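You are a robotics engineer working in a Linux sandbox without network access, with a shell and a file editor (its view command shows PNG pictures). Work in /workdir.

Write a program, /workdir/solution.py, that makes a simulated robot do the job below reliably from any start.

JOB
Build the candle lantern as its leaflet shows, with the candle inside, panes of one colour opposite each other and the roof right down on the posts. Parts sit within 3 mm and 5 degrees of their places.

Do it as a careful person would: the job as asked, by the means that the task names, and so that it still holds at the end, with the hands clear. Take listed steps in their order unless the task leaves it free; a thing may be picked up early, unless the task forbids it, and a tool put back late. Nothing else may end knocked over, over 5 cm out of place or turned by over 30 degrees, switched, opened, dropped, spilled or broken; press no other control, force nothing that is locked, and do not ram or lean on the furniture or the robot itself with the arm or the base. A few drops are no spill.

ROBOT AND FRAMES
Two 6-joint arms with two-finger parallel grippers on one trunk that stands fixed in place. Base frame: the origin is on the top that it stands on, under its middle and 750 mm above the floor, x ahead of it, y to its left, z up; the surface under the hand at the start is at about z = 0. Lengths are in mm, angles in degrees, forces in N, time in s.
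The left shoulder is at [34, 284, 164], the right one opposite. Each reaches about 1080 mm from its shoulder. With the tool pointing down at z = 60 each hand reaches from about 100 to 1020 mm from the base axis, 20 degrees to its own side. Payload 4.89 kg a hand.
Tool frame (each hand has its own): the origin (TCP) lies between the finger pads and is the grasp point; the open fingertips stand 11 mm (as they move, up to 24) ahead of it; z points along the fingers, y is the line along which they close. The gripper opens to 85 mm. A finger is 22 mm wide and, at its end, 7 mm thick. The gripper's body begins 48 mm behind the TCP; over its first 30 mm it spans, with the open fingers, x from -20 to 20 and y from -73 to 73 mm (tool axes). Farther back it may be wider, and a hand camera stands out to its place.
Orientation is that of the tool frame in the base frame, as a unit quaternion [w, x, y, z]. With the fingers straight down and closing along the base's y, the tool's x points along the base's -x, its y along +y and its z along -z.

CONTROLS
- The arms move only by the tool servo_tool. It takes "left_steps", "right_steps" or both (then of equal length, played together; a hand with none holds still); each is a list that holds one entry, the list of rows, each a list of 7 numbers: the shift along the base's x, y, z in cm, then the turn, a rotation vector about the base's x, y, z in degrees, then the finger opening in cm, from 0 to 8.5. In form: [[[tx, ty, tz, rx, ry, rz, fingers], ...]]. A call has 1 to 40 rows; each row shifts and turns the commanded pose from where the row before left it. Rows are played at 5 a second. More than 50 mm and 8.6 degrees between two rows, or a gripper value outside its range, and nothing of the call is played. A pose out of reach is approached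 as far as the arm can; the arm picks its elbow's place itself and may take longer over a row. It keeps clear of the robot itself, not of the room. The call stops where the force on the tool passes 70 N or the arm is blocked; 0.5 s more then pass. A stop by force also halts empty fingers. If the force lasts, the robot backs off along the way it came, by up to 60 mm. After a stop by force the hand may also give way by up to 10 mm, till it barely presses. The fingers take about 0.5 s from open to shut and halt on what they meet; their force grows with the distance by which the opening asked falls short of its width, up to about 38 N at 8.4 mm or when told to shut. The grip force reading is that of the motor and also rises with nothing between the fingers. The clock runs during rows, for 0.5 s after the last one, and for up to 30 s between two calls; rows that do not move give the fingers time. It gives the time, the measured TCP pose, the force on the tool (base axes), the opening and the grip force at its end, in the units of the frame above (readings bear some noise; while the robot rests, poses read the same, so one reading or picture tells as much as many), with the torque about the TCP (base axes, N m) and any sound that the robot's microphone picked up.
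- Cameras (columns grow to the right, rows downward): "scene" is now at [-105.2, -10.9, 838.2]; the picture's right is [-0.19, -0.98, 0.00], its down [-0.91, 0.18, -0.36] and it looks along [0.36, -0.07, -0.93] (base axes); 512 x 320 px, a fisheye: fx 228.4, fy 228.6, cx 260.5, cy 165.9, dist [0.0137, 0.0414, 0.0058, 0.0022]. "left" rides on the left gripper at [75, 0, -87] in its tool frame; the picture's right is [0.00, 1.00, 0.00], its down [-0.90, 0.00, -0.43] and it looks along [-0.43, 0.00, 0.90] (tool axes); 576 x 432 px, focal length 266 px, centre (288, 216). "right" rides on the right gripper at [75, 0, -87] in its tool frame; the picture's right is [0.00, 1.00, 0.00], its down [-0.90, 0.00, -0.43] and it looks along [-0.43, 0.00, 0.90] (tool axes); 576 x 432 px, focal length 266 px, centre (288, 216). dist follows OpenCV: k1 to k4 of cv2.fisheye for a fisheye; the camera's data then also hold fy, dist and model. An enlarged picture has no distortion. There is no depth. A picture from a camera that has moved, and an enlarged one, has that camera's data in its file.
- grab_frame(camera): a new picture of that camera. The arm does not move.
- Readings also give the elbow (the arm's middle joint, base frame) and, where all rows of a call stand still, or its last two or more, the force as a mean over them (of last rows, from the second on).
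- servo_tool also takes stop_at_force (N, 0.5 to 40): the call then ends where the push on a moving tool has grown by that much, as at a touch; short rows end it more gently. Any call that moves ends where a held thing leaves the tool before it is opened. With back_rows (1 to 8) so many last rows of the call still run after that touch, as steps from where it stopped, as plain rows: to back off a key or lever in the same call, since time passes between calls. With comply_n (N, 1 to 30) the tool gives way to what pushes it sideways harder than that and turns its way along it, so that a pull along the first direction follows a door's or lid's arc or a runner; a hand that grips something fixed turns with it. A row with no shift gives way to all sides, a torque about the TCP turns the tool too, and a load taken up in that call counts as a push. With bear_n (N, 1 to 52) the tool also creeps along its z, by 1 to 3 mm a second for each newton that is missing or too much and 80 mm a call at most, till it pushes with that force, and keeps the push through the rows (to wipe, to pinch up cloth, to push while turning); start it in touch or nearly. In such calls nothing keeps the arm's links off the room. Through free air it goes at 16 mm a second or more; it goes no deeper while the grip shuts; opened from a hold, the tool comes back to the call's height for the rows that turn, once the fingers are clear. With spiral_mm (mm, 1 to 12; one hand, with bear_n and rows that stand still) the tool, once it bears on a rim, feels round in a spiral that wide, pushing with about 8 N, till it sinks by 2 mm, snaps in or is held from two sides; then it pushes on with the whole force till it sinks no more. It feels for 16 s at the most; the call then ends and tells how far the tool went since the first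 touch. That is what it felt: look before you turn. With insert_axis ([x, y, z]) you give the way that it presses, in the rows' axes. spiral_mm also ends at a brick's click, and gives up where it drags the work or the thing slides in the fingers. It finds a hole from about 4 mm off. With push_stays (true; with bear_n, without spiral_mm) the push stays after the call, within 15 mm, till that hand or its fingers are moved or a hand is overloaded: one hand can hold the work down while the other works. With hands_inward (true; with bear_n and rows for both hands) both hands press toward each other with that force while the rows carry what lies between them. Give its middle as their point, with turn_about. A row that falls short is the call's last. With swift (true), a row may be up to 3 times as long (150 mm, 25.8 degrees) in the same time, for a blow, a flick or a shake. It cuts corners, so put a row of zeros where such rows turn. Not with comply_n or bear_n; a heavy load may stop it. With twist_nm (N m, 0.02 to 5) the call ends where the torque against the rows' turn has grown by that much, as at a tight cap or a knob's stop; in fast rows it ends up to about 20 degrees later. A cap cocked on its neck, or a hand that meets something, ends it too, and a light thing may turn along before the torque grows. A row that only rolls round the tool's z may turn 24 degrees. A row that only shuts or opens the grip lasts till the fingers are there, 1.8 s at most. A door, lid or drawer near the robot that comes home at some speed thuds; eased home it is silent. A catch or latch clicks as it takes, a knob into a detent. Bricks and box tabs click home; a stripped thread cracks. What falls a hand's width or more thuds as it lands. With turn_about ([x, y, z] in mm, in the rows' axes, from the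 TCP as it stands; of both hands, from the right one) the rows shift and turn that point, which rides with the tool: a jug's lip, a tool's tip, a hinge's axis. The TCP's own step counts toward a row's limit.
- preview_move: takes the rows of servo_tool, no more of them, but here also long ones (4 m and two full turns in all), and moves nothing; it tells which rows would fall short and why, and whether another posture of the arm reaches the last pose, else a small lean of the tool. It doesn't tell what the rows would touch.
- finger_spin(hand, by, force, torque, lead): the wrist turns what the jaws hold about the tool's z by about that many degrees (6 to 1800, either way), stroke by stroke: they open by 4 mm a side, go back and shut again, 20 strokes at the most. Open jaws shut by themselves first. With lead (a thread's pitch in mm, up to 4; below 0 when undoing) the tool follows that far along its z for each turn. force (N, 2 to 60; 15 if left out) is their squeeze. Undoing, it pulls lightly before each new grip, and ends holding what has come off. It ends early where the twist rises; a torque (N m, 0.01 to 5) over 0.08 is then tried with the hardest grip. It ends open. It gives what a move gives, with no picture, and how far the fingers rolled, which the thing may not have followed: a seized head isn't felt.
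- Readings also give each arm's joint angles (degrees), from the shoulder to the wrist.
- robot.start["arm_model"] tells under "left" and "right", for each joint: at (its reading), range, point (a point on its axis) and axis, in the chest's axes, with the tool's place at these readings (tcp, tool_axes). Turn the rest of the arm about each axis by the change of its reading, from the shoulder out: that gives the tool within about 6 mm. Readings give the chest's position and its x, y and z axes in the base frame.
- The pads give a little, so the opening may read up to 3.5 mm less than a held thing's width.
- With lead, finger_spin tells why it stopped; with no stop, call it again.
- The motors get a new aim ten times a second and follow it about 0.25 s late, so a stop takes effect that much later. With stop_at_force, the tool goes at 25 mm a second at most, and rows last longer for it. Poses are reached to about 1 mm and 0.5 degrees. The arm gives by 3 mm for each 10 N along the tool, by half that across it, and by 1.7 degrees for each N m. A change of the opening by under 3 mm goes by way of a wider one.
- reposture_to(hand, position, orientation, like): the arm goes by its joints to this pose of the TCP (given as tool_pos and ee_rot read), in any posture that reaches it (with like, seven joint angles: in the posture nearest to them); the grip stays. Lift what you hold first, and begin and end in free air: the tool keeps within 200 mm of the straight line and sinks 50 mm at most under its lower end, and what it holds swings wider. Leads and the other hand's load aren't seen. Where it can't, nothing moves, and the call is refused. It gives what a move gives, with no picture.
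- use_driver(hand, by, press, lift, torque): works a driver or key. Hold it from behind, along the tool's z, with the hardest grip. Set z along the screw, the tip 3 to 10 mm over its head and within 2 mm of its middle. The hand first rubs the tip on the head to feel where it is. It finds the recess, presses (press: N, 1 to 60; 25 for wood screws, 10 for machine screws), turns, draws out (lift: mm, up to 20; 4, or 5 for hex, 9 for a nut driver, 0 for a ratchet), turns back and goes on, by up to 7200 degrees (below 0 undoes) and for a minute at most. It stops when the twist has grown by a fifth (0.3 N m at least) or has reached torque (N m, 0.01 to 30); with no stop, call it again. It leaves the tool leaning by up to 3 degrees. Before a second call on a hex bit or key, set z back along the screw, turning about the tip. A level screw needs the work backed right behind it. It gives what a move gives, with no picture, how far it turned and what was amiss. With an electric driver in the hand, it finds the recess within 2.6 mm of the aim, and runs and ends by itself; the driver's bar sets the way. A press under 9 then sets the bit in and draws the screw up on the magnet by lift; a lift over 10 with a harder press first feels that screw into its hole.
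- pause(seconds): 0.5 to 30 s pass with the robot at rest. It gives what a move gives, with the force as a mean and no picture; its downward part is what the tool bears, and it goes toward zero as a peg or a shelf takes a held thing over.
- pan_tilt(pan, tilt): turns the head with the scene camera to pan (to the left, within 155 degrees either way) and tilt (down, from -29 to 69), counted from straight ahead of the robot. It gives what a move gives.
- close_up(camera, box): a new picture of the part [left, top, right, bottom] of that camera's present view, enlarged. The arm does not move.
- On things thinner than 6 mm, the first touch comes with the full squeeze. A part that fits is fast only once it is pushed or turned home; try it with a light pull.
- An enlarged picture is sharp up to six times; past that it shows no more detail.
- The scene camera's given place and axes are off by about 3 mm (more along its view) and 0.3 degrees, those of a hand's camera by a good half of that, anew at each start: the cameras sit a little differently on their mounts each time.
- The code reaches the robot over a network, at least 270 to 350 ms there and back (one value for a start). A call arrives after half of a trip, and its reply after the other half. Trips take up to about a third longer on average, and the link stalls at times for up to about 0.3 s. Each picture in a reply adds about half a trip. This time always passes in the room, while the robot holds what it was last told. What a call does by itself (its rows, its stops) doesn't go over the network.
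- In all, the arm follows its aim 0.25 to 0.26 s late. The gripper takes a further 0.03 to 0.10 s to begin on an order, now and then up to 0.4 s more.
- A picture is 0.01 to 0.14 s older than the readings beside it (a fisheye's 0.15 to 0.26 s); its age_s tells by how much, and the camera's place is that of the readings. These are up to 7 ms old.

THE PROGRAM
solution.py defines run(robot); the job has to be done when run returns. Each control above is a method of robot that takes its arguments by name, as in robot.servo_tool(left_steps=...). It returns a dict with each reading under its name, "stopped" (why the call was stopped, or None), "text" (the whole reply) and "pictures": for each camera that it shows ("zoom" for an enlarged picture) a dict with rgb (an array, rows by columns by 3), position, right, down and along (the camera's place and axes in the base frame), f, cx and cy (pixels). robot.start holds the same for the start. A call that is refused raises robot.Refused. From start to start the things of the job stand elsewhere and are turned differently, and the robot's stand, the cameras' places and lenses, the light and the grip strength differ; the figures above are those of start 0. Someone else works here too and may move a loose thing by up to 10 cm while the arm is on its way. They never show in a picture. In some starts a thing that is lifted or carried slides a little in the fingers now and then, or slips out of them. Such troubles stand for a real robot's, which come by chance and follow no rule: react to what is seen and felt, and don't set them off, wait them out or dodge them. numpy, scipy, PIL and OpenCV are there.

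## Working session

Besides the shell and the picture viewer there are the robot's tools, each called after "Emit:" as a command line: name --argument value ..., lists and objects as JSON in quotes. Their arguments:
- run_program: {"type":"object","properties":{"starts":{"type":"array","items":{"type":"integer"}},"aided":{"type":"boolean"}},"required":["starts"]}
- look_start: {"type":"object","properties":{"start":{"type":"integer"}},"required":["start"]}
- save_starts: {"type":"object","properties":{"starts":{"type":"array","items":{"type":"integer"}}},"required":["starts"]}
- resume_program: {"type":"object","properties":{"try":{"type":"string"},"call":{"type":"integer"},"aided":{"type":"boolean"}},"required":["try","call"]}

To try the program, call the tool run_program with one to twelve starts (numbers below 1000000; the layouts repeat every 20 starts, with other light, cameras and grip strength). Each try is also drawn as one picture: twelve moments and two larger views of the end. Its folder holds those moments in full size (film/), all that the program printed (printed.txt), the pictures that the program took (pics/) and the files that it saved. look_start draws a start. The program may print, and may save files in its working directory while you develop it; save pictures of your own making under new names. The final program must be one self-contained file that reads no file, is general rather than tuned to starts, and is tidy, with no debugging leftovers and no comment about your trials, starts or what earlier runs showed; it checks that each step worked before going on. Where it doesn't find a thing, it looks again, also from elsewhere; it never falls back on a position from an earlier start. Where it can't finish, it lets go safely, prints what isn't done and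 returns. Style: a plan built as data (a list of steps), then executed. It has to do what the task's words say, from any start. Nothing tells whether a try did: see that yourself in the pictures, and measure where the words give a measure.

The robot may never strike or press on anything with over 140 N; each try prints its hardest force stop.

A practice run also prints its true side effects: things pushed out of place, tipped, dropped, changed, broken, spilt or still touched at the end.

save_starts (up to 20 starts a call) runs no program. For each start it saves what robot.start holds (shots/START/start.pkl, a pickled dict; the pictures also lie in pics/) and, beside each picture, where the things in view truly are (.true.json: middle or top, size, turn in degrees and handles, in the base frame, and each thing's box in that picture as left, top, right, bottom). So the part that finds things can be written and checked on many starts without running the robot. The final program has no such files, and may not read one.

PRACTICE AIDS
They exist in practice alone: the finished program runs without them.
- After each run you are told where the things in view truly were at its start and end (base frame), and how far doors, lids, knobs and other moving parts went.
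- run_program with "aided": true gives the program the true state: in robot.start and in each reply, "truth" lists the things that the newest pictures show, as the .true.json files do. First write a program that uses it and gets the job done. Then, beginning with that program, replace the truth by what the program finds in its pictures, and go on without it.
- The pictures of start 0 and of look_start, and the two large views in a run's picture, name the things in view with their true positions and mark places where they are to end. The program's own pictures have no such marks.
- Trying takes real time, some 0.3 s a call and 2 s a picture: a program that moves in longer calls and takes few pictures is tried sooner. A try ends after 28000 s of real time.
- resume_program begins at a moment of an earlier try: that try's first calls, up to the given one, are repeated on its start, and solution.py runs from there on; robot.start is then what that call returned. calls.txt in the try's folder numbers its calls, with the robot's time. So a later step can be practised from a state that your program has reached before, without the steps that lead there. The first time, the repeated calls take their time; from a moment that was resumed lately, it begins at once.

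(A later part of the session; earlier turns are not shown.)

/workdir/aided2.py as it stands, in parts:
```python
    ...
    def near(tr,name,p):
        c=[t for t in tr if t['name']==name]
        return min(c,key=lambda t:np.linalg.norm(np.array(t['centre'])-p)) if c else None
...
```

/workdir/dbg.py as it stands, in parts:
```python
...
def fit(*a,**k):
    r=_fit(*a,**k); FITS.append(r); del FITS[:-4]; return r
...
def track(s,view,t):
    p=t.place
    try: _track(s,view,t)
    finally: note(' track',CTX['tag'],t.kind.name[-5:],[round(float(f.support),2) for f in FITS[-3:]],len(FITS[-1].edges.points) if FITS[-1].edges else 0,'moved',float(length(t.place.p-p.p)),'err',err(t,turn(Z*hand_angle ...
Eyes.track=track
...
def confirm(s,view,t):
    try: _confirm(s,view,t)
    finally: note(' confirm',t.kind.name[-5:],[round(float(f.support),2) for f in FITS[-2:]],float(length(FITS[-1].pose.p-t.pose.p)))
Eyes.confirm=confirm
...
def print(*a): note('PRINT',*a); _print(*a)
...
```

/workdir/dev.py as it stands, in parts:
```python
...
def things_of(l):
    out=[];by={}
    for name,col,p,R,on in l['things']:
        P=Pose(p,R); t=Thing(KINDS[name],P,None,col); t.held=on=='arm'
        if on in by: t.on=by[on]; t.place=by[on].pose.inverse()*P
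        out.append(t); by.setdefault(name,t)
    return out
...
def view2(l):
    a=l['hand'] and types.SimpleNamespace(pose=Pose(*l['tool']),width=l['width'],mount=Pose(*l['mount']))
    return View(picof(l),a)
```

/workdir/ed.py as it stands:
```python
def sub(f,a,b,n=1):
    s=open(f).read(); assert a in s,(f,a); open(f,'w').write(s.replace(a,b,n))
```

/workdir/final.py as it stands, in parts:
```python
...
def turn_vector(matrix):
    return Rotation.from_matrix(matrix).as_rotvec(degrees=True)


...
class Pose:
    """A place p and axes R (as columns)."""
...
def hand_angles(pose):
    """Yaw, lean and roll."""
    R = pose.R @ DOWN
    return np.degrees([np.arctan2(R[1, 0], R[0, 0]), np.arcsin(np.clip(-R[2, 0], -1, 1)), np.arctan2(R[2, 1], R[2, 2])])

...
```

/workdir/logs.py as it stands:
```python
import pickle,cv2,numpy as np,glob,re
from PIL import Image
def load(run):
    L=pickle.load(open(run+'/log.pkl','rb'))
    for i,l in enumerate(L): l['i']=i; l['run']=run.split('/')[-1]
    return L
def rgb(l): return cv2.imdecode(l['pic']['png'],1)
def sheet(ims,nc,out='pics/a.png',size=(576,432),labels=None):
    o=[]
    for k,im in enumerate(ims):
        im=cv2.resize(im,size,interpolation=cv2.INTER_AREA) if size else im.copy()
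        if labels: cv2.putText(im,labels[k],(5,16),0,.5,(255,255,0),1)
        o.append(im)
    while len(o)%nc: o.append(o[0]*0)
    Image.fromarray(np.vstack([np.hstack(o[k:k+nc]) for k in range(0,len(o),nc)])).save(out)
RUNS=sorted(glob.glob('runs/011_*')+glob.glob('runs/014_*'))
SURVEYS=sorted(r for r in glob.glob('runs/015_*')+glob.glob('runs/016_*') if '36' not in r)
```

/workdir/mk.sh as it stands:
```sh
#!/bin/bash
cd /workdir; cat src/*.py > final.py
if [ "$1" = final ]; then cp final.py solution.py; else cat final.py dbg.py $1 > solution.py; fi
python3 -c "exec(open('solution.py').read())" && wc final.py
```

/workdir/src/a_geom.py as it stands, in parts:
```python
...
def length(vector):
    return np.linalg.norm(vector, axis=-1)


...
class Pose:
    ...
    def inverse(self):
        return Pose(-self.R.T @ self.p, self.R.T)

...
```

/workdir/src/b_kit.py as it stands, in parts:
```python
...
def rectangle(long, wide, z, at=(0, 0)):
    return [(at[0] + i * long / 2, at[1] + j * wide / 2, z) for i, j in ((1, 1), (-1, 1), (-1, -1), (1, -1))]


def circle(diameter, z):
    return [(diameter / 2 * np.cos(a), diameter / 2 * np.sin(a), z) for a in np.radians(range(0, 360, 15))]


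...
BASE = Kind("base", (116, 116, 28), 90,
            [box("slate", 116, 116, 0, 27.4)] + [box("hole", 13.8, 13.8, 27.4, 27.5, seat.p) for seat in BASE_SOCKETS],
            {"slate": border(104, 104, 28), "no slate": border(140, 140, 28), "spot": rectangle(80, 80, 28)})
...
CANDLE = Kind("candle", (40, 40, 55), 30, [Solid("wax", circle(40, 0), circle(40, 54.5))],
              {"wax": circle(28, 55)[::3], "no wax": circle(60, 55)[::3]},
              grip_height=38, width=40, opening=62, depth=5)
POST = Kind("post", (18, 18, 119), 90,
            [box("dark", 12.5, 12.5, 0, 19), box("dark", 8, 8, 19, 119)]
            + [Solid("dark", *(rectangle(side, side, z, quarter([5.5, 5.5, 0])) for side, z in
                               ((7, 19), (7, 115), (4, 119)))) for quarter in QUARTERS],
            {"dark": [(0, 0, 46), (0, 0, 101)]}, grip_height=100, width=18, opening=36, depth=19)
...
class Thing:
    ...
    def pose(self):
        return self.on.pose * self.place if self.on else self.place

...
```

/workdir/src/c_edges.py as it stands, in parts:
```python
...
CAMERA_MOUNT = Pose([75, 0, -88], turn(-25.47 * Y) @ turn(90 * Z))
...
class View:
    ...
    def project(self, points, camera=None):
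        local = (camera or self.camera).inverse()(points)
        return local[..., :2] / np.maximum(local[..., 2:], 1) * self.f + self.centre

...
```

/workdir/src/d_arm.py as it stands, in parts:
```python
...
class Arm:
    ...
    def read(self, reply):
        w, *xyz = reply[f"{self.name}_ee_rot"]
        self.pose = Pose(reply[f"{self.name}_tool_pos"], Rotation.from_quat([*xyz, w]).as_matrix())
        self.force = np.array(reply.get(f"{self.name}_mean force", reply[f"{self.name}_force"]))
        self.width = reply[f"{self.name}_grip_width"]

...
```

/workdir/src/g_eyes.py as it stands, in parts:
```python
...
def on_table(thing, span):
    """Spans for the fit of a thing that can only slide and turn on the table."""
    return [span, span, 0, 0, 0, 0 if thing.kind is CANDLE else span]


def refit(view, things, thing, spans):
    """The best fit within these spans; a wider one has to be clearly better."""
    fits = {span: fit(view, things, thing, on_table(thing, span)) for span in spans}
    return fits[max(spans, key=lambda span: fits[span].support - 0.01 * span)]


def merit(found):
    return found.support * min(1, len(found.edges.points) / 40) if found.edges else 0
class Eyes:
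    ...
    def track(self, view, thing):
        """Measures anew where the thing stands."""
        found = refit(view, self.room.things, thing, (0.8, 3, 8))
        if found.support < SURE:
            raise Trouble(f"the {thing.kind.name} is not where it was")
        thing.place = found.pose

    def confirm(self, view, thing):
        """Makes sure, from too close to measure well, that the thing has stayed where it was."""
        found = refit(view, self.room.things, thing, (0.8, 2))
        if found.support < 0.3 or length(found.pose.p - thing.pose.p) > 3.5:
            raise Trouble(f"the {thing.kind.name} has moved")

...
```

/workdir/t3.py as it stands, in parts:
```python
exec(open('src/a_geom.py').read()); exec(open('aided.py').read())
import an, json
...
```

```bash
cd /workdir && python3 - <<'E'
exec(open('dev.py').read())
np.set_printoptions(precision=2,suppress=True,linewidth=200)
for r in ('102','107'):
    L=load('runs/018_start'+r)
    for h in('left','right'):
        A=[]
        for l in L:
            if l['hand']!=h: continue
            p=l['pic']; cam=Pose(p['position'],np.transpose([p[a] for a in('right','down','along')]))
            n=Pose(*l['tool'])*CAMERA_MOUNT
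            A.append(np.r_[cam.p-n.p,(cam.p-n.p)@l['tool'][1],turn_vector(cam.R@n.R.T),l['tool'][0],hand_angles(Pose(*l['tool']))[0]])
        A=np.array(A); print(r,h,len(A),'mean',A.mean(0)[:9],'sd',A.std(0)[:9])
        if r=='107' and h=='right': print(A[:30])
E
```

```text
102 left 20 mean [-0.72 -0.66  0.54  0.83 -0.47 -0.42 -0.04 -0.04 -0.01] sd [0.19 0.2  0.14 0.34 0.28 0.25 0.04 0.06 0.06]
102 right 62 mean [ 0.31  0.98 -0.34 -0.47  0.65  0.33 -0.03 -0.04 -0.  ] sd [0.15 0.2  0.16 0.6  0.34 0.17 0.05 0.05 0.05]
107 left 39 mean [-0.19 -0.88  0.46 -0.05 -0.79 -0.41  0.02  0.1  -0.04] sd [0.21 0.17 0.13 0.49 0.23 0.17 0.05 0.05 0.05]
107 right 53 mean [-0.23  0.95 -0.34 -0.3   0.73  0.36  0.02  0.1  -0.04] sd [0.2  0.2  0.14 0.59 0.24 0.15 0.04 0.05 0.05]
[[  -0.33    0.91   -0.32    0.14    0.91    0.43    0.06    0.07   -0.1   349.6  -285.4   429.7     0.03]
 [  -0.23    1.04   -0.47    0.1     1.04    0.51    0.03    0.18   -0.01  316.3   -31.9   192.3     0.09]
 [  -0.16    0.51   -0.25   -0.51    0.29    0.13    0.08    0.08   -0.05  355.1   -16.1   184.9    75.2 ]
 [  -0.58    0.96   -0.41    0.95    0.27    0.68   -0.02    0.08    0.03  261.9  -101.2   185.    -45.24]
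 [  -0.56    1.11   -0.16    0.49    1.11    0.31   -0.04    0.08   -0.04  318.3    49.8   159.5     0.15]
 [  -0.47    0.85   -0.23   -0.43    0.88    0.23   -0.05    0.05   -0.09  407.3  -292.7   184.7    55.13]
 [  -0.37    1.15   -0.23   -0.73    0.97    0.23   -0.03    0.04   -0.1   405.9  -291.9   136.5    55.13]
 [  -0.17    0.95   -0.33   -0.68    0.69    0.33   -0.03    0.04   -0.08  406.5  -291.8    92.3    55.13]
 [  -0.07    0.95   -0.51    0.67    0.67    0.52   -0.04    0.16   -0.08  310.9    -1.2   240.3   -40.86]
 [  -0.17    1.45   -0.51    1.08    0.98    0.52   -0.05    0.16   -0.09  310.4    -1.5   227.1   -40.86]
 [  -0.1     1.33   -0.29    0.95    0.94    0.29    0.01    0.12   -0.05  283.4   -32.2   200.1   -40.86]
 [   0.03    1.     -0.56   -0.83    0.55    0.57   -0.05    0.09   -0.06  287.2  -208.1   185.1    54.92]
 [   0.09    0.79   -0.41   -0.71    0.38    0.4    -0.03    0.15   -0.08  288.7  -209.    136.9    55.44]
 [  -0.26    1.21   -0.51   -0.84    0.91    0.5    -0.      0.14   -0.06  288.9  -209.2    92.4    54.92]
 [  -0.72    1.01   -0.19    1.2     0.29    0.2    -0.     -0.03   -0.05  258.6   -61.7   240.6   -40.97]
 [  -0.27    1.03   -0.4     0.88    0.6     0.4    -0.02    0.11   -0.05  257.6   -61.5   226.9   -40.96]
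 [  -0.34    0.86   -0.4     0.82    0.42    0.41    0.04    0.09   -0.06  283.6   -31.5   199.6   -40.96]
 [  -0.13    0.78   -0.53   -0.56    0.56    0.53    0.04    0.15    0.03  367.5  -264.1   184.4    54.67]
 [  -0.07    0.68   -0.37   -0.52    0.44    0.37    0.07    0.19    0.    367.2  -264.8   137.1    55.18]
 [  -0.22    0.59   -0.37   -0.36    0.52    0.37    0.07    0.2     0.04  367.6  -263.9    92.3    54.67]
 [  -0.15    1.09   -0.2    -0.73    0.83    0.21   -0.03    0.07    0.01  314.6   -57.8   240.7    49.03]
 [  -0.03    0.95   -0.37   -0.7     0.65    0.37    0.02    0.19   -0.    314.7   -57.    226.7    49.03]
 [  -0.26    0.94   -0.25   -0.54    0.82    0.25    0.04    0.13   -0.08  283.9   -32.3   199.6    49.13]
 [  -0.07    0.89   -0.41   -0.69    0.56    0.4     0.08    0.08   -0.09  328.4  -237.5   184.1    55.03]
 [  -0.28    1.07   -0.16   -0.72    0.84    0.17    0.05    0.14   -0.09  328.2  -237.5   136.1    55.03]
 [  -0.1     0.86   -0.37   -0.65    0.58    0.37    0.02   -0.     -0.08  328.6  -236.7    92.     55.03]
 [   0.09    0.78   -0.36   -0.65    0.44    0.35    0.09    0.18   -0.1   255.6    -4.7   240.1    49.03]
 [  -0.33    1.23   -0.6    -0.71    1.05    0.6     0.03    0.06   -0.1   254.7    -5.9   227.3    49.03]
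 [  -0.55    0.69   -0.06    0.46    0.69    0.31    0.05    0.05   -0.    349.2  -285.4   429.3    -0.16]
 [  -0.05    0.69   -0.4    -0.49    0.49    0.39    0.07    0.08    0.01  250.     -4.5   238.8    49.18]]
```

```bash
cd /workdir && grep -h " cal " runs/018*/notes.txt | cut -c1-120; python3 - <<'E'
exec(open('dev.py').read())
def wire(l,T,v):
    im=(255*(rgb(l)/255.)**.6).astype(np.uint8); im=cv2.resize(im,None,fx=2,fy=2,interpolation=cv2.INTER_CUBIC)
    for t in T:
        if t.kind is BASE: P=rectangle(116,116,28)
        elif t.kind is POST: P=rectangle(15,15,119)
        elif t.kind is CANDLE: P=circle(40,55)
        else: continue
        cv2.polylines(im,[((v.project(t.pose(P))+.5)*2).astype(np.int32)],True,(0,255,0),1)
    return im
ims=[];lab=[]
for r,i in (('107',62),('107',63),('107',68),('102',73),('102',77),('103',100)):
    L=load('runs/018_start'+r); l=L[i]; T=things_of(l); v=view2(l)
    ims.append(wire(l,T,v)[20:500,260:900]); lab.append(f'{r} {i}')
sheet(ims,3,size=(640,480),labels=lab)
E
```

```text
[6 t=36] cal left [-1.7 -0.1  1.8] [1.0, 1.0, 1.0, 1.0] [ 0.6 -0.2  0. ] yaw 0.3 tilt 0
[10 t=61] cal right [-1.5 -0.6 -3.4] [1.0, 0.99, 1.0, 1.0] [ 0.6 -0.4  0. ] yaw -0.1 tilt 0
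[6 t=38] cal left [ 0.6  0.6 -1. ] [1.0, 1.0, 1.0, 1.0] [ 0.3 -0.1  0. ] yaw -0.1 tilt 0
[10 t=62] cal right [-1.7  2.  -0.9] [1.0, 1.0, 0.99, 0.98] [ 0.  -0.3  0. ] yaw -0.2 tilt 0
[6 t=35] cal left [-0.3  1.7 -0.4] [1.0, 0.98, 1.0, 0.99] [-0.4  0.2  0. ] yaw -0.3 tilt 0
[10 t=62] cal right [-0.1 -0.1  1.4] [1.0, 0.98, 1.0, 1.0] [-0.3  0.2  0. ] yaw -0.5 tilt 0
[6 t=37] cal left [-0.1  0.6 -2.9] [1.0, 0.99, 1.0, 1.0] [0.1 0.4 0. ] yaw -0.0 tilt 0
[10 t=61] cal right [-1.  -0.4 -4.1] [1.0, 0.97, 0.97, 1.0] [0.5 0.2 0. ] yaw 0.1 tilt 0
```

View /workdir/pics/a.png

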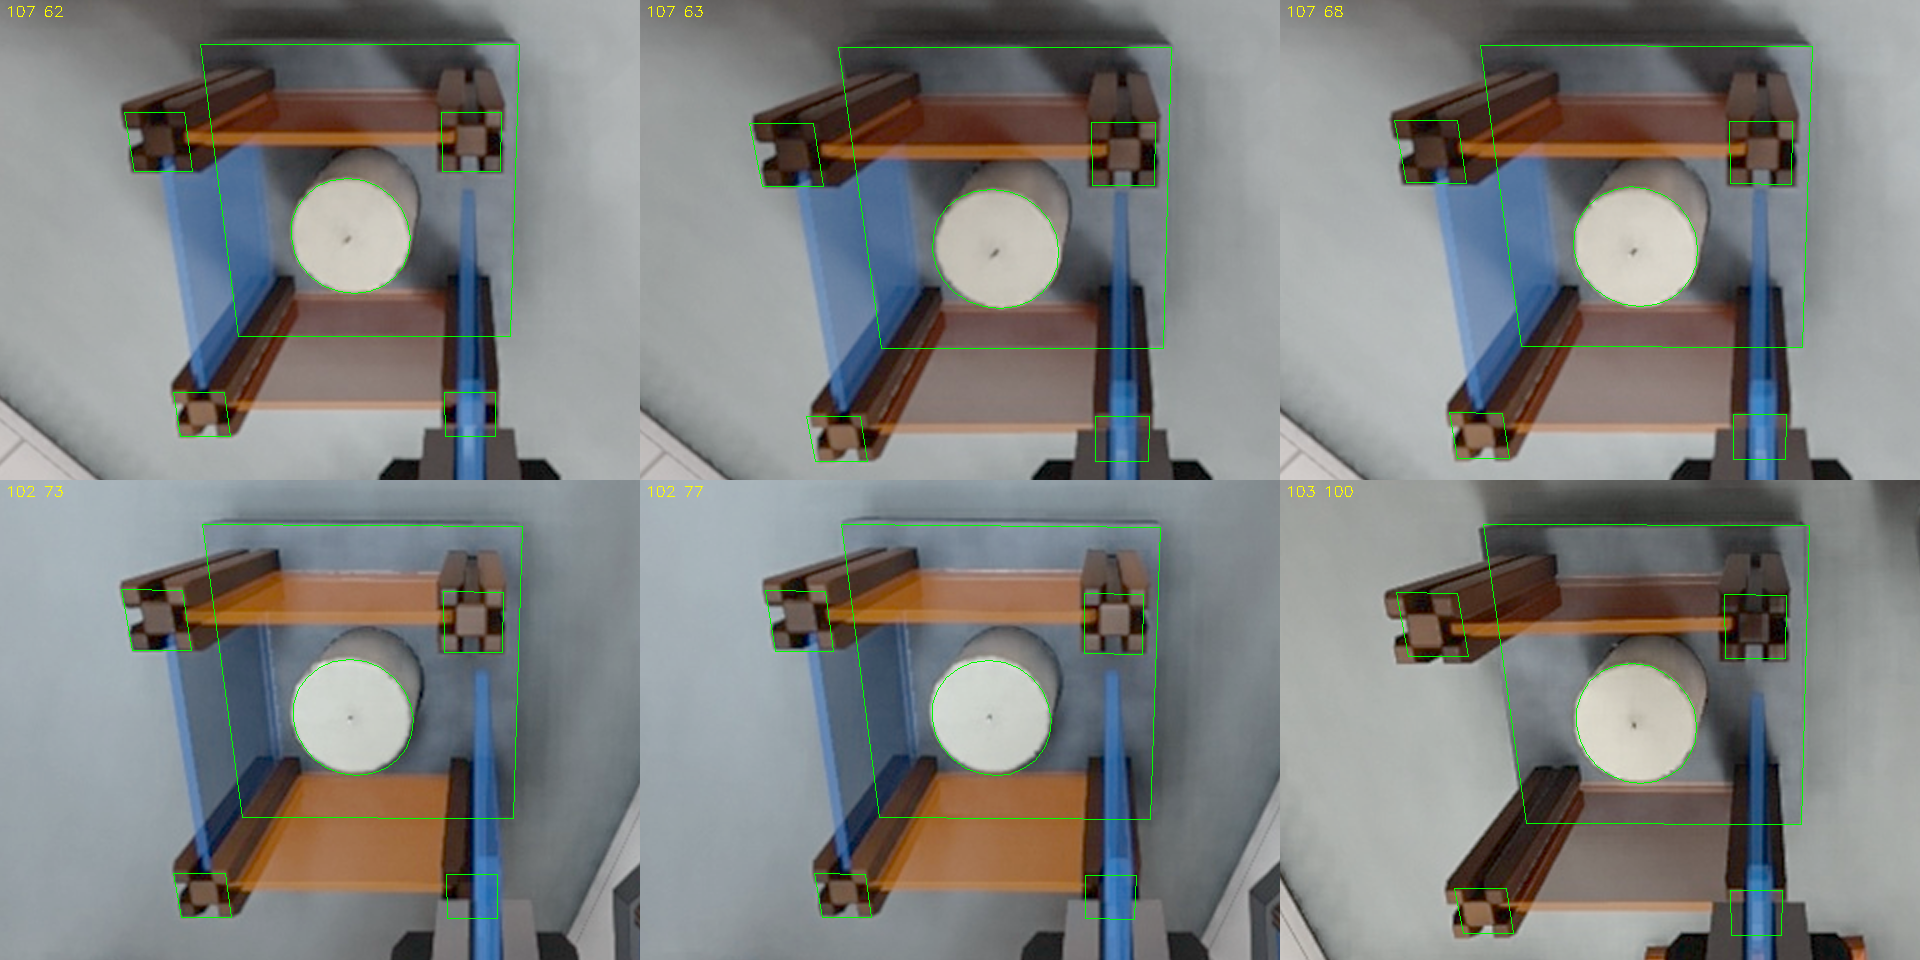

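```bash
cd /workdir && python3 - <<'E'
from ed import sub
sub('src/a_geom.py','''        return Pose(-self.R.T @ self.p, self.R.T)''','''        back = np.linalg.inv(self.R)
        return Pose(-back @ self.p, back)''')
exec(open('dev.py').read())
L=load('runs/018_start107'); print([(l['i'],round(float(np.linalg.det(l['things'][0][3])),4)) for l in L[40:70:3]])
sub('src/g_eyes.py','(0.8, 3, 8)','(2, 8)')
sub('src/g_eyes.py','''refit(view, self.room.things, thing, (0.8, 2))''','''fit(view, self.room.things, thing, on_table(thing, 2))''')
sub('src/g_eyes.py','''        found = refit(view, self.room.things, thing, (2, 8))
''','''        near, far = (fit(view, self.room.things, thing, on_table(thing, span)) for span in (2, 8))
        found = far if far.support > near.support + 0.08 else near
''')
sub('src/g_eyes.py','''def refit(view, things, thing, spans):
    """The best fit within these spans; a wider one has to be clearly better."""
    fits = {span: fit(view, things, thing, on_table(thing, span)) for span in spans}
    return fits[max(spans, key=lambda span: fits[span].support - 0.01 * span)]


''','')
sub('dbg.py','FITS[-3:]','FITS[-2:]')
sub('dbg.py',"[round(float(f.support),2) for f in FITS[-2:]],float(length(FITS[-1].pose.p-t.pose.p)))","round(float(FITS[-1].support),2),float(length(FITS[-1].pose.p-t.pose.p)))")
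E
./mk.sh
```

```text
[(40, 1.0), (43, 1.0), (46, 1.0), (49, 1.0), (52, 1.0), (55, 1.0001), (58, 1.0011), (61, 1.0033), (64, 1.0098), (67, 1.0)]
 1221  7226 59967 final.py
```

Emit:
run_program --starts '[101,104,105,106,108,109,110,111,113,116,117,118]' --aided true

```text
start 101: the program ran to its end; ended at 509 s after 365 calls; force stops 0; side effects: none; picture: runs/019_start101/film.png
truly, at the start (base frame, mm): lantern base middle [224.0, -156.0, 14.0], turned 69.0 degrees; lantern post middle [409.0, 88.0, 69.0], turned -99.0 degrees; lantern post middle [418.0, 148.0, 69.0], turned -99.0 degrees; lantern post middle [359.0, 157.0, 69.0], turned -99.0 degrees; lantern post middle [349.0, 98.0, 69.0], turned -99.0 degrees; lantern pane middle [325.0, -327.0, 56.0], turned -67.0 degrees; lantern pane middle [280.0, -345.0, 56.0], turned -67.0 degrees; lantern candle middle [22.0, -205.0, 28.0], turned -174.0 degrees; lantern roof middle [244.0, 40.0, 32.0], turned -174.0 degrees; lantern leaflet middle [509.0, -206.0, 133.0], turned -81.0 degrees; post block middle [384.0, 123.0, 14.0], turned -99.0 degrees; wick rod middle [319.0, 316.0, 71.0], turned 90.0 degrees; wick rod middle [263.0, 318.0, 71.0], turned 90.0 degrees; pane block middle [258.0, -355.0, 13.0], turned -67.0 degrees; wick rod middle [317.0, 372.0, 71.0], turned 90.0 degrees
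truly, at the end (base frame, mm): lantern base middle [224.0, -156.0, 14.0], turned 69.0 degrees; lantern post middle [172.0, -179.0, 69.0], turned 159.0 degrees; lantern post middle [201.0, -104.0, 69.0], turned -111.0 degrees; lantern post middle [275.0, -133.0, 69.0], turned -111.0 degrees; lantern post middle [247.0, -208.0, 69.0], turned -111.0 degrees; lantern pane middle [192.0, -382.0, 56.0], turned -67.0 degrees; lantern pane middle [236.0, -364.0, 56.0], turned -67.0 degrees; lantern pane middle [237.0, -118.0, 76.0], turned -21.0 degrees; lantern pane middle [280.0, -345.0, 56.0], turned -67.0 degrees; lantern candle middle [224.0, -157.0, 51.0], turned 162.0 degrees; lantern roof middle [244.0, 40.0, 32.0], turned -174.0 degrees; wick rod middle [319.0, 316.0, 71.0], turned 90.0 degrees; wick rod middle [317.0, 372.0, 71.0], turned 90.0 degrees; wick rod middle [263.0, 318.0, 71.0], turned 90.0 degrees; wick rod middle [261.0, 372.0, 71.0], turned 90.0 degrees; lantern leaflet middle [509.0, -206.0, 133.0], turned -81.0 degrees
amber pane 2 between the posts: no arm has room for it
amber pane 2 between the posts: no arm has room for it
amber pane 2 between the posts: no arm has room for it
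amber pane 2 between the posts: no arm has room for it
amber pane 2 between the posts: no arm has room for it
Giving up, as it failed 5 times. Not done: amber pane 2 between the posts; blue pane 1 between the posts; blue pane 2 between the posts; roof down on the posts

start 104: the program ran to its end; ended at 660 s after 367 calls; force stops 0; side effects: none; picture: runs/019_start104/film.png
truly, at the start (base frame, mm): lantern base middle [367.0, -112.0, 14.0], turned -26.0 degrees; lantern post middle [444.0, 103.0, 69.0], turned -66.0 degrees; lantern post middle [420.0, 158.0, 69.0], turned -66.0 degrees; lantern post middle [365.0, 133.0, 69.0], turned -66.0 degrees; lantern post middle [390.0, 78.0, 69.0], turned -66.0 degrees; lantern pane middle [331.0, -300.0, 56.0], turned -96.0 degrees; lantern pane middle [379.0, -305.0, 56.0], turned -96.0 degrees; lantern pane middle [475.0, -315.0, 56.0], turned -96.0 degrees; lantern pane middle [427.0, -310.0, 56.0], turned -96.0 degrees; lantern candle middle [240.0, -192.0, 28.0], turned -146.0 degrees; lantern roof middle [231.0, 112.0, 32.0], turned -84.0 degrees; wick rod middle [419.0, 316.0, 71.0], turned 90.0 degrees; lantern leaflet middle [643.0, -101.0, 133.0], turned -88.0 degrees; post block middle [405.0, 118.0, 14.0], turned -66.0 degrees; wick rod middle [417.0, 372.0, 71.0], turned 90.0 degrees; pane block middle [403.0, -307.0, 13.0], turned -96.0 degrees
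truly, at the end (base frame, mm): lantern base middle [367.0, -112.0, 14.0], turned -26.0 degrees; lantern post middle [348.0, -58.0, 69.0], turned -117.0 degrees; lantern post middle [313.0, -130.0, 69.0], turned -26.0 degrees; lantern post middle [420.0, -93.0, 69.0], turned -116.0 degrees; lantern pane middle [330.0, -94.0, 76.0], turned -116.0 degrees; lantern candle middle [366.0, -112.0, 51.0], turned -144.0 degrees; lantern roof middle [366.0, -110.0, 152.0], turned -116.0 degrees; wick rod middle [419.0, 316.0, 71.0], turned 90.0 degrees; wick rod middle [417.0, 372.0, 71.0], turned 90.0 degrees; wick rod middle [363.0, 318.0, 71.0], turned 90.0 degrees; wick rod middle [361.0, 372.0, 71.0], turned 90.0 degrees; lantern leaflet middle [643.0, -101.0, 133.0], turned -88.0 degrees; rod block middle [390.0, 345.0, 20.0], turned -90.0 degrees; pane block middle [403.0, -307.0, 13.0], turned -96.0 degrees; post block middle [405.0, 118.0, 14.0], turned -66.0 degrees; thumb nut middle [270.0, 370.0, 8.0], turned 90.0 degrees
The lantern is built.

start 105: the program ran to its end; ended at 700 s after 382 calls; force stops 0; side effects: none; picture: runs/019_start105/film.png
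truly, at the start (base frame, mm): lantern base middle [402.0, -76.0, 14.0], turned -9.0 degrees; lantern post middle [401.0, 164.0, 69.0], turned -127.0 degrees; lantern post middle [437.0, 212.0, 69.0], turned -127.0 degrees; lantern post middle [388.0, 248.0, 69.0], turned -127.0 degrees; lantern post middle [353.0, 200.0, 69.0], turned -127.0 degrees; lantern pane middle [273.0, -253.0, 56.0], turned -78.0 degrees; lantern pane middle [320.0, -243.0, 56.0], turned -78.0 degrees; lantern pane middle [414.0, -223.0, 56.0], turned -78.0 degrees; lantern pane middle [367.0, -233.0, 56.0], turned -78.0 degrees; lantern candle middle [166.0, -104.0, 28.0], turned -80.0 degrees; lantern roof middle [102.0, 112.0, 32.0], turned -1.0 degrees; lantern leaflet middle [587.0, -10.0, 133.0], turned -91.0 degrees; post block middle [395.0, 206.0, 14.0], turned -127.0 degrees; wick rod middle [369.0, 416.0, 71.0], turned 90.0 degrees; pane block middle [343.0, -238.0, 13.0], turned -78.0 degrees; wick rod middle [367.0, 472.0, 71.0], turned 90.0 degrees
truly, at the end (base frame, mm): lantern base middle [402.0, -76.0, 14.0], turned -9.0 degrees; lantern post middle [434.0, -122.0, 69.0], turned -99.0 degrees; lantern post middle [369.0, -30.0, 69.0], turned -99.0 degrees; lantern post middle [448.0, -43.0, 69.0], turned 170.0 degrees; lantern post middle [355.0, -109.0, 69.0], turned -99.0 degrees; lantern pane middle [394.0, -115.0, 76.0], turned -10.0 degrees; lantern pane middle [362.0, -70.0, 76.0], turned 81.0 degrees; lantern pane middle [407.0, -37.0, 76.0], turned -9.0 degrees; lantern pane middle [441.0, -84.0, 76.0], turned 80.0 degrees; lantern candle middle [402.0, -77.0, 51.0], turned -74.0 degrees; lantern roof middle [401.0, -76.0, 152.0], turned -9.0 degrees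; lantern leaflet middle [587.0, -10.0, 133.0], turned -91.0 degrees; wick rod middle [369.0, 416.0, 71.0], turned 90.0 degrees; wick rod middle [313.0, 418.0, 71.0], turned 90.0 degrees; wick rod middle [367.0, 472.0, 71.0], turned 90.0 degrees; wick rod middle [311.0, 472.0, 71.0], turned 90.0 degrees
roof down on the posts: the roof has moved
The lantern is built.

start 106: the program ran to its end; ended at 667 s after 378 calls; force stops 0; side effects: none; picture: runs/019_start106/film.png
truly, at the start (base frame, mm): lantern base middle [311.0, 25.0, 14.0], turned -13.0 degrees; lantern post middle [410.0, 225.0, 69.0], turned -59.0 degrees; lantern post middle [379.0, 277.0, 69.0], turned -59.0 degrees; lantern post middle [328.0, 245.0, 69.0], turned -59.0 degrees; lantern post middle [359.0, 194.0, 69.0], turned -59.0 degrees; lantern pane middle [334.0, -231.0, 56.0], turned -96.0 degrees; lantern pane middle [382.0, -236.0, 56.0], turned -96.0 degrees; lantern pane middle [477.0, -246.0, 56.0], turned -96.0 degrees; lantern pane middle [429.0, -241.0, 56.0], turned -96.0 degrees; lantern candle middle [251.0, -95.0, 28.0], turned 119.0 degrees; lantern roof middle [148.0, 70.0, 32.0], turned 106.0 degrees; wick rod middle [419.0, 416.0, 71.0], turned 90.0 degrees; wick rod middle [363.0, 418.0, 71.0], turned 90.0 degrees; wick rod middle [417.0, 472.0, 71.0], turned 90.0 degrees; lantern leaflet middle [625.0, -25.0, 133.0], turned -89.0 degrees; wick rod middle [361.0, 472.0, 71.0], turned 90.0 degrees
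truly, at the end (base frame, mm): lantern base middle [311.0, 25.0, 14.0], turned -13.0 degrees; lantern post middle [341.0, -23.0, 69.0], turned -102.0 degrees; lantern post middle [359.0, 56.0, 69.0], turned -103.0 degrees; lantern post middle [281.0, 73.0, 69.0], turned -13.0 degrees; lantern post middle [263.0, -5.0, 69.0], turned -102.0 degrees; lantern pane middle [319.0, 65.0, 76.0], turned 167.0 degrees; lantern pane middle [350.0, 17.0, 76.0], turned -103.0 degrees; lantern pane middle [303.0, -14.0, 76.0], turned 167.0 degrees; lantern pane middle [272.0, 33.0, 76.0], turned -102.0 degrees; lantern candle middle [311.0, 25.0, 51.0], turned 108.0 degrees; lantern roof middle [311.0, 25.0, 152.0], turned 77.0 degrees; wick rod middle [419.0, 416.0, 71.0], turned 90.0 degrees; wick rod middle [363.0, 418.0, 71.0], turned 90.0 degrees; wick rod middle [361.0, 472.0, 71.0], turned 90.0 degrees; post block middle [369.0, 236.0, 14.0], turned -58.0 degrees; lantern leaflet middle [625.0, -25.0, 133.0], turned -89.0 degrees
candle into the round recess: cannot find the candle
The lantern is built.

start 108: the program ran to its end; ended at 665 s after 382 calls; force stops 0; side effects: none; picture: runs/019_start108/film.png
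truly, at the start (base frame, mm): lantern base middle [289.0, -70.0, 14.0], turned 4.0 degrees; lantern post middle [415.0, 142.0, 69.0], turned -97.0 degrees; lantern post middle [422.0, 201.0, 69.0], turned -97.0 degrees; lantern post middle [363.0, 208.0, 69.0], turned -97.0 degrees; lantern post middle [356.0, 149.0, 69.0], turned -97.0 degrees; lantern pane middle [201.0, -330.0, 56.0], turned -63.0 degrees; lantern pane middle [244.0, -309.0, 56.0], turned -63.0 degrees; lantern pane middle [329.0, -265.0, 56.0], turned -63.0 degrees; lantern pane middle [286.0, -287.0, 56.0], turned -63.0 degrees; lantern candle middle [143.0, -149.0, 28.0], turned 76.0 degrees; lantern roof middle [182.0, 98.0, 32.0], turned -7.0 degrees; lantern leaflet middle [542.0, -173.0, 133.0], turned -76.0 degrees; post block middle [389.0, 175.0, 14.0], turned -97.0 degrees; rod block middle [340.0, 395.0, 20.0], turned -90.0 degrees; pane block middle [265.0, -298.0, 13.0], turned -63.0 degrees
truly, at the end (base frame, mm): lantern base middle [289.0, -70.0, 14.0], turned 4.0 degrees; lantern post middle [331.0, -107.0, 69.0], turned -86.0 degrees; lantern post middle [246.0, -33.0, 69.0], turned -85.0 degrees; lantern post middle [326.0, -27.0, 69.0], turned -86.0 degrees; lantern post middle [252.0, -113.0, 69.0], turned -86.0 degrees; lantern pane middle [249.0, -73.0, 76.0], turned 94.0 degrees; lantern roof middle [288.0, -70.0, 152.0], turned 4.0 degrees; wick rod middle [369.0, 366.0, 71.0], turned 90.0 degrees; wick rod middle [367.0, 422.0, 71.0], turned 90.0 degrees; wick rod middle [313.0, 368.0, 71.0], turned 90.0 degrees; wick rod middle [311.0, 422.0, 71.0], turned 90.0 degrees; lantern leaflet middle [542.0, -173.0, 133.0], turned -76.0 degrees; post block middle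 [389.0, 175.0, 14.0], turned -97.0 degrees; rod block middle [340.0, 395.0, 20.0], turned -90.0 degrees; pane block middle [265.0, -298.0, 13.0], turned -63.0 degrees
The lantern is built.

start 109: the program ran to its end; ended at 655 s after 369 calls; force stops 0; side effects: none; picture: runs/019_start109/film.png
truly, at the start (base frame, mm): lantern base middle [412.0, -20.0, 14.0], turned 141.0 degrees; lantern post middle [433.0, 210.0, 69.0], turned -84.0 degrees; lantern post middle [427.0, 270.0, 69.0], turned -84.0 degrees; lantern post middle [368.0, 264.0, 69.0], turned -84.0 degrees; lantern post middle [374.0, 204.0, 69.0], turned -84.0 degrees; lantern pane middle [298.0, -194.0, 56.0], turned -109.0 degrees; lantern pane middle [343.0, -210.0, 56.0], turned -109.0 degrees; lantern pane middle [434.0, -242.0, 56.0], turned -109.0 degrees; lantern pane middle [388.0, -226.0, 56.0], turned -109.0 degrees; lantern candle middle [195.0, -4.0, 28.0], turned 58.0 degrees; lantern roof middle [210.0, 226.0, 32.0], turned -60.0 degrees; lantern leaflet middle [623.0, 13.0, 133.0], turned -85.0 degrees; wick rod middle [419.0, 416.0, 71.0], turned 90.0 degrees; wick rod middle [417.0, 472.0, 71.0], turned 90.0 degrees; pane block middle [366.0, -218.0, 13.0], turned -109.0 degrees; post block middle [400.0, 237.0, 14.0], turned -84.0 degrees
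truly, at the end (base frame, mm): lantern base middle [412.0, -20.0, 14.0], turned 141.0 degrees; lantern post middle [418.0, -76.0, 69.0], turned -129.0 degrees; lantern post middle [406.0, 37.0, 69.0], turned -129.0 degrees; lantern post middle [356.0, -26.0, 69.0], turned -129.0 degrees; lantern post middle [468.0, -14.0, 69.0], turned -128.0 degrees; lantern pane middle [437.0, 12.0, 76.0], turned 141.0 degrees; lantern pane middle [443.0, -45.0, 76.0], turned -129.0 degrees; lantern pane middle [386.0, -51.0, 76.0], turned 141.0 degrees; lantern pane middle [381.0, 6.0, 76.0], turned -129.0 degrees; lantern candle middle [413.0, -20.0, 51.0], turned 76.0 degrees; lantern roof middle [412.0, -20.0, 152.0], turned -129.0 degrees; lantern leaflet middle [623.0, 13.0, 133.0], turned -85.0 degrees; pane block middle [366.0, -218.0, 13.0], turned -109.0 degrees; post block middle [400.0, 237.0, 14.0], turned -84.0 degrees
The lantern is built.

start 110: the program ran to its end; ended at 661 s after 377 calls; force stops 0; side effects: none; picture: runs/019_start110/film.png
truly, at the start (base frame, mm): lantern base middle [264.0, -40.0, 14.0], turned -60.0 degrees; lantern post middle [286.0, 106.0, 69.0], turned -88.0 degrees; lantern post middle [283.0, 166.0, 69.0], turned -88.0 degrees; lantern post middle [223.0, 164.0, 69.0], turned -88.0 degrees; lantern post middle [226.0, 104.0, 69.0], turned -88.0 degrees; lantern pane middle [174.0, -242.0, 56.0], turned -97.0 degrees; lantern pane middle [221.0, -248.0, 56.0], turned -97.0 degrees; lantern pane middle [317.0, -259.0, 56.0], turned -97.0 degrees; lantern pane middle [269.0, -253.0, 56.0], turned -97.0 degrees; lantern candle middle [80.0, -68.0, 28.0], turned 102.0 degrees; lantern roof middle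 [55.0, 129.0, 32.0], turned 166.0 degrees; lantern leaflet middle [473.0, -30.0, 133.0], turned -93.0 degrees; pane block middle [245.0, -250.0, 13.0], turned -97.0 degrees; post block middle [254.0, 135.0, 14.0], turned -88.0 degrees
truly, at the end (base frame, mm): lantern base middle [264.0, -40.0, 14.0], turned -60.0 degrees; lantern post middle [249.0, -95.0, 69.0], turned -150.0 degrees; lantern post middle [278.0, 15.0, 69.0], turned -150.0 degrees; lantern post middle [209.0, -26.0, 69.0], turned -150.0 degrees; lantern post middle [319.0, -54.0, 69.0], turned -59.0 degrees; lantern pane middle [284.0, -75.0, 76.0], turned 30.0 degrees; lantern pane middle [229.0, -61.0, 76.0], turned -60.0 degrees; lantern pane middle [244.0, -6.0, 76.0], turned -150.0 degrees; lantern pane middle [298.0, -20.0, 76.0], turned -60.0 degrees; lantern candle middle [264.0, -40.0, 51.0], turned 9.0 degrees; lantern roof middle [264.0, -41.0, 152.0], turned 120.0 degrees; lantern leaflet middle [473.0, -30.0, 133.0], turned -93.0 degrees; post block middle [254.0, 135.0, 14.0], turned -88.0 degrees; pane block middle [245.0, -250.0, 13.0], turned -97.0 degrees
The lantern is built.

start 111: the program ran to its end; ended at 189 s after 102 calls; force stops 0; side effects: none; picture: runs/019_start111/film.png
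truly, at the start (base frame, mm): lantern base middle [219.0, -89.0, 14.0], turned -140.0 degrees; lantern post middle [355.0, 76.0, 69.0], turned -93.0 degrees; lantern post middle [358.0, 136.0, 69.0], turned -93.0 degrees; lantern post middle [298.0, 140.0, 69.0], turned -93.0 degrees; lantern post middle [295.0, 80.0, 69.0], turned -93.0 degrees; lantern pane middle [226.0, -261.0, 56.0], turned -89.0 degrees; lantern pane middle [274.0, -260.0, 56.0], turned -89.0 degrees; lantern pane middle [370.0, -258.0, 56.0], turned -89.0 degrees; lantern pane middle [322.0, -259.0, 56.0], turned -89.0 degrees; lantern candle middle [119.0, -227.0, 28.0], turned -38.0 degrees; lantern roof middle [170.0, 167.0, 32.0], turned -106.0 degrees; lantern leaflet middle [516.0, -86.0, 133.0], turned -88.0 degrees; post block middle [327.0, 108.0, 14.0], turned -93.0 degrees; pane block middle [298.0, -260.0, 13.0], turned -89.0 degrees
truly, at the end (base frame, mm): lantern base middle [219.0, -89.0, 14.0], turned -140.0 degrees; lantern post middle [355.0, 76.0, 69.0], turned -93.0 degrees; lantern post middle [358.0, 136.0, 69.0], turned -93.0 degrees; lantern post middle [298.0, 140.0, 69.0], turned -93.0 degrees; lantern post middle [295.0, 80.0, 69.0], turned -93.0 degrees; lantern pane middle [226.0, -261.0, 56.0], turned -89.0 degrees; lantern pane middle [274.0, -260.0, 56.0], turned -89.0 degrees; lantern pane middle [370.0, -258.0, 56.0], turned -89.0 degrees; lantern pane middle [322.0, -259.0, 56.0], turned -89.0 degrees; lantern candle middle [119.0, -227.0, 28.0], turned -38.0 degrees; lantern roof middle [170.0, 167.0, 32.0], turned -106.0 degrees; post block middle [327.0, 108.0, 14.0], turned -93.0 degrees; lantern leaflet middle [516.0, -86.0, 133.0], turned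 -88.0 degrees; pane block middle [298.0, -260.0, 13.0], turned -89.0 degrees
candle into the round recess: the base is not where it was
candle into the round recess: the base is not where it was
candle into the round recess: the base is not where it was
candle into the round recess: the base is not where it was
candle into the round recess: the base is not where it was
Giving up, as it failed 5 times. Not done: candle into the round recess; post 1 into a corner socket; post 2 into a corner socket; post 3 into a corner socket; post 4 into a corner socket; amber pane 1 between the posts; amber pane 2 between the posts; blue pane 1 between the posts; blue pane 2 between the posts; roof down on the posts

start 113: the program ran to its end; ended at 682 s after 397 calls; force stops 0; side effects: none; picture: runs/019_start113/film.png
truly, at the start (base frame, mm): lantern base middle [418.0, -29.0, 14.0], turned 152.0 degrees; lantern post middle [457.0, 223.0, 69.0], turned -68.0 degrees; lantern post middle [435.0, 279.0, 69.0], turned -68.0 degrees; lantern post middle [379.0, 256.0, 69.0], turned -68.0 degrees; lantern post middle [402.0, 201.0, 69.0], turned -68.0 degrees; lantern pane middle [276.0, -211.0, 56.0], turned -99.0 degrees; lantern pane middle [324.0, -218.0, 56.0], turned -99.0 degrees; lantern pane middle [418.0, -234.0, 56.0], turned -99.0 degrees; lantern pane middle [371.0, -226.0, 56.0], turned -99.0 degrees; lantern candle middle [259.0, 20.0, 28.0], turned 30.0 degrees; lantern roof middle [139.0, 91.0, 32.0], turned -149.0 degrees; wick rod middle [419.0, 416.0, 71.0], turned 90.0 degrees; lantern leaflet middle [629.0, -81.0, 133.0], turned -86.0 degrees; wick rod middle [417.0, 472.0, 71.0], turned 90.0 degrees; wick rod middle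 [362.0, 418.0, 71.0], turned 90.0 degrees; post block middle [418.0, 240.0, 14.0], turned -68.0 degrees
truly, at the end (base frame, mm): lantern base middle [418.0, -29.0, 14.0], turned 152.0 degrees; lantern post middle [434.0, -83.0, 69.0], turned -118.0 degrees; lantern post middle [402.0, 26.0, 69.0], turned -118.0 degrees; lantern post middle [364.0, -45.0, 69.0], turned -119.0 degrees; lantern post middle [472.0, -13.0, 69.0], turned -118.0 degrees; lantern pane middle [436.0, 7.0, 76.0], turned -29.0 degrees; lantern pane middle [453.0, -49.0, 76.0], turned -118.0 degrees; lantern pane middle [399.0, -63.0, 76.0], turned 152.0 degrees; lantern pane middle [383.0, -9.0, 76.0], turned -118.0 degrees; lantern candle middle [418.0, -29.0, 51.0], turned 29.0 degrees; lantern roof middle [418.0, -28.0, 152.0], turned 152.0 degrees; lantern leaflet middle [629.0, -81.0, 133.0], turned -86.0 degrees; wick rod middle [362.0, 418.0, 71.0], turned 90.0 degrees; wick rod middle [419.0, 416.0, 71.0], turned 90.0 degrees; wick rod middle [361.0, 472.0, 71.0], turned 90.0 degrees; pane block middle [347.0, -222.0, 13.0], turned -99.0 degrees
roof down on the posts: the roof has moved
The lantern is built.

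start 116: the program ran to its end; ended at 1006 s after 1044 calls; force stops 0; side effects: none; picture: runs/019_start116/film.png
truly, at the start (base frame, mm): lantern base middle [401.0, -282.0, 14.0], turned 144.0 degrees; lantern post middle [451.0, -111.0, 69.0], turned -93.0 degrees; lantern post middle [454.0, -51.0, 69.0], turned -93.0 degrees; lantern post middle [394.0, -48.0, 69.0], turned -93.0 degrees; lantern post middle [391.0, -108.0, 69.0], turned -93.0 degrees; lantern pane middle [269.0, -553.0, 56.0], turned -66.0 degrees; lantern pane middle [313.0, -534.0, 56.0], turned -66.0 degrees; lantern pane middle [401.0, -495.0, 56.0], turned -66.0 degrees; lantern pane middle [357.0, -515.0, 56.0], turned -66.0 degrees; lantern candle middle [223.0, -273.0, 28.0], turned 58.0 degrees; lantern roof middle [93.0, -236.0, 32.0], turned 100.0 degrees; lantern leaflet middle [619.0, -227.0, 133.0], turned -88.0 degrees; wick rod middle [419.0, 116.0, 71.0], turned 90.0 degrees; post block middle [423.0, -80.0, 14.0], turned -93.0 degrees; wick rod middle [363.0, 118.0, 71.0], turned 90.0 degrees; wick rod middle [417.0, 172.0, 71.0], turned 90.0 degrees
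truly, at the end (base frame, mm): lantern base middle [401.0, -282.0, 14.0], turned 144.0 degrees; lantern post middle [392.0, -226.0, 69.0], turned -126.0 degrees; lantern post middle [345.0, -292.0, 69.0], turned -126.0 degrees; lantern pane middle [368.0, -260.0, 76.0], turned 55.0 degrees; lantern roof middle [402.0, -282.0, 152.0], turned -36.0 degrees; wick rod middle [417.0, 172.0, 71.0], turned 90.0 degrees; wick rod middle [361.0, 172.0, 71.0], turned 90.0 degrees; wick rod middle [419.0, 116.0, 71.0], turned 90.0 degrees; lantern leaflet middle [619.0, -227.0, 133.0], turned -88.0 degrees; wick rod middle [363.0, 118.0, 71.0], turned 90.0 degrees; taper rack leaflet middle [639.0, 370.0, 133.0], turned -90.0 degrees; rack base middle [390.0, 370.0, 59.0], turned -90.0 degrees; post block middle [423.0, -80.0, 14.0], turned -93.0 degrees; rod block middle [390.0, 145.0, 20.0], turned -90.0 degrees; pane block middle [335.0, -524.0, 13.0], turned -66.0 degrees; pouring trough middle [270.0, 370.0, 10.0], turned -90.0 degrees
The lantern is built.

start 117: the program ran to its end; ended at 721 s after 403 calls; force stops 0; side effects: none; picture: runs/019_start117/film.png
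truly, at the start (base frame, mm): lantern base middle [426.0, -249.0, 14.0], turned -86.0 degrees; lantern post middle [444.0, -57.0, 69.0], turned -69.0 degrees; lantern post middle [423.0, -1.0, 69.0], turned -69.0 degrees; lantern post middle [366.0, -22.0, 69.0], turned -69.0 degrees; lantern post middle [387.0, -78.0, 69.0], turned -69.0 degrees; lantern pane middle [237.0, -422.0, 56.0], turned -108.0 degrees; lantern pane middle [283.0, -437.0, 56.0], turned -108.0 degrees; lantern pane middle [374.0, -466.0, 56.0], turned -108.0 degrees; lantern pane middle [329.0, -452.0, 56.0], turned -108.0 degrees; lantern candle middle [264.0, -285.0, 28.0], turned -141.0 degrees; lantern roof middle [109.0, -153.0, 32.0], turned -57.0 degrees; lantern leaflet middle [631.0, -220.0, 133.0], turned -92.0 degrees; pane block middle [306.0, -444.0, 13.0], turned -108.0 degrees; post block middle [405.0, -39.0, 14.0], turned -69.0 degrees
truly, at the end (base frame, mm): lantern base middle [426.0, -249.0, 14.0], turned -86.0 degrees; lantern post middle [389.0, -291.0, 69.0], turned -86.0 degrees; lantern post middle [469.0, -286.0, 69.0], turned -86.0 degrees; lantern post middle [463.0, -206.0, 69.0], turned -87.0 degrees; lantern post middle [383.0, -212.0, 69.0], turned -86.0 degrees; lantern pane middle [386.0, -251.0, 76.0], turned 94.0 degrees; lantern candle middle [426.0, -249.0, 51.0], turned -141.0 degrees; lantern roof middle [427.0, -249.0, 152.0], turned -86.0 degrees; wick rod middle [417.0, 272.0, 71.0], turned 90.0 degrees; wick rod middle [419.0, 216.0, 71.0], turned 90.0 degrees; wick rod middle [361.0, 272.0, 71.0], turned 90.0 degrees; wick rod middle [363.0, 218.0, 71.0], turned 90.0 degrees; lantern leaflet middle [631.0, -220.0, 133.0], turned -92.0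 degrees; rod block middle [390.0, 245.0, 20.0], turned -90.0 degrees; post block middle [405.0, -39.0, 14.0], turned -69.0 degrees; taper rack leaflet middle [639.0, 470.0, 133.0], turned -90.0 degrees
The lantern is built.

start 118: the program ran to its end; ended at 190 s after 112 calls; force stops 0; side effects: none; picture: runs/019_start118/film.png
truly, at the start (base frame, mm): lantern base middle [370.0, 15.0, 14.0], turned -39.0 degrees; lantern post middle [462.0, 156.0, 69.0], turned -98.0 degrees; lantern post middle [470.0, 216.0, 69.0], turned -98.0 degrees; lantern post middle [411.0, 224.0, 69.0], turned -98.0 degrees; lantern post middle [402.0, 165.0, 69.0], turned -98.0 degrees; lantern pane middle [260.0, -264.0, 56.0], turned -74.0 degrees; lantern pane middle [306.0, -250.0, 56.0], turned -74.0 degrees; lantern pane middle [398.0, -223.0, 56.0], turned -74.0 degrees; lantern pane middle [352.0, -237.0, 56.0], turned -74.0 degrees; lantern candle middle [349.0, -121.0, 28.0], turned -49.0 degrees; lantern roof middle [144.0, 96.0, 32.0], turned 20.0 degrees; lantern leaflet middle [635.0, 55.0, 133.0], turned -91.0 degrees; post block middle [436.0, 190.0, 14.0], turned -98.0 degrees; wick rod middle [419.0, 416.0, 71.0], turned 90.0 degrees; wick rod middle [363.0, 418.0, 71.0], turned 90.0 degrees; wick rod middle [417.0, 472.0, 71.0], turned 90.0 degrees
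truly, at the end (base frame, mm): lantern base middle [370.0, 15.0, 14.0], turned -39.0 degrees; lantern post middle [462.0, 156.0, 69.0], turned -98.0 degrees; lantern post middle [470.0, 216.0, 69.0], turned -98.0 degrees; lantern post middle [411.0, 224.0, 69.0], turned -98.0 degrees; lantern post middle [402.0, 165.0, 69.0], turned -98.0 degrees; lantern pane middle [260.0, -264.0, 56.0], turned -74.0 degrees; lantern pane middle [306.0, -250.0, 56.0], turned -74.0 degrees; lantern pane middle [398.0, -223.0, 56.0], turned -74.0 degrees; lantern pane middle [352.0, -237.0, 56.0], turned -74.0 degrees; lantern candle middle [349.0, -121.0, 28.0], turned -49.0 degrees; lantern roof middle [144.0, 96.0, 32.0], turned 20.0 degrees; wick rod middle [363.0, 418.0, 71.0], turned 90.0 degrees; wick rod middle [419.0, 416.0, 71.0], turned 90.0 degrees; wick rod middle [361.0, 472.0, 71.0], turned 90.0 degrees; wick rod middle [417.0, 472.0, 71.0], turned 90.0 degrees
candle into the round recess: cannot find the candle
candle into the round recess: cannot find the candle
candle into the round recess: cannot find the candle
candle into the round recess: cannot find the candle
candle into the round recess: cannot find the candle
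Giving up, as it failed 5 times. Not done: candle into the round recess; post 1 into a corner socket; post 2 into a corner socket; post 3 into a corner socket; post 4 into a corner socket; amber pane 1 between the posts; amber pane 2 between the posts; blue pane 1 between the posts; blue pane 2 between the posts; roof down on the posts
```

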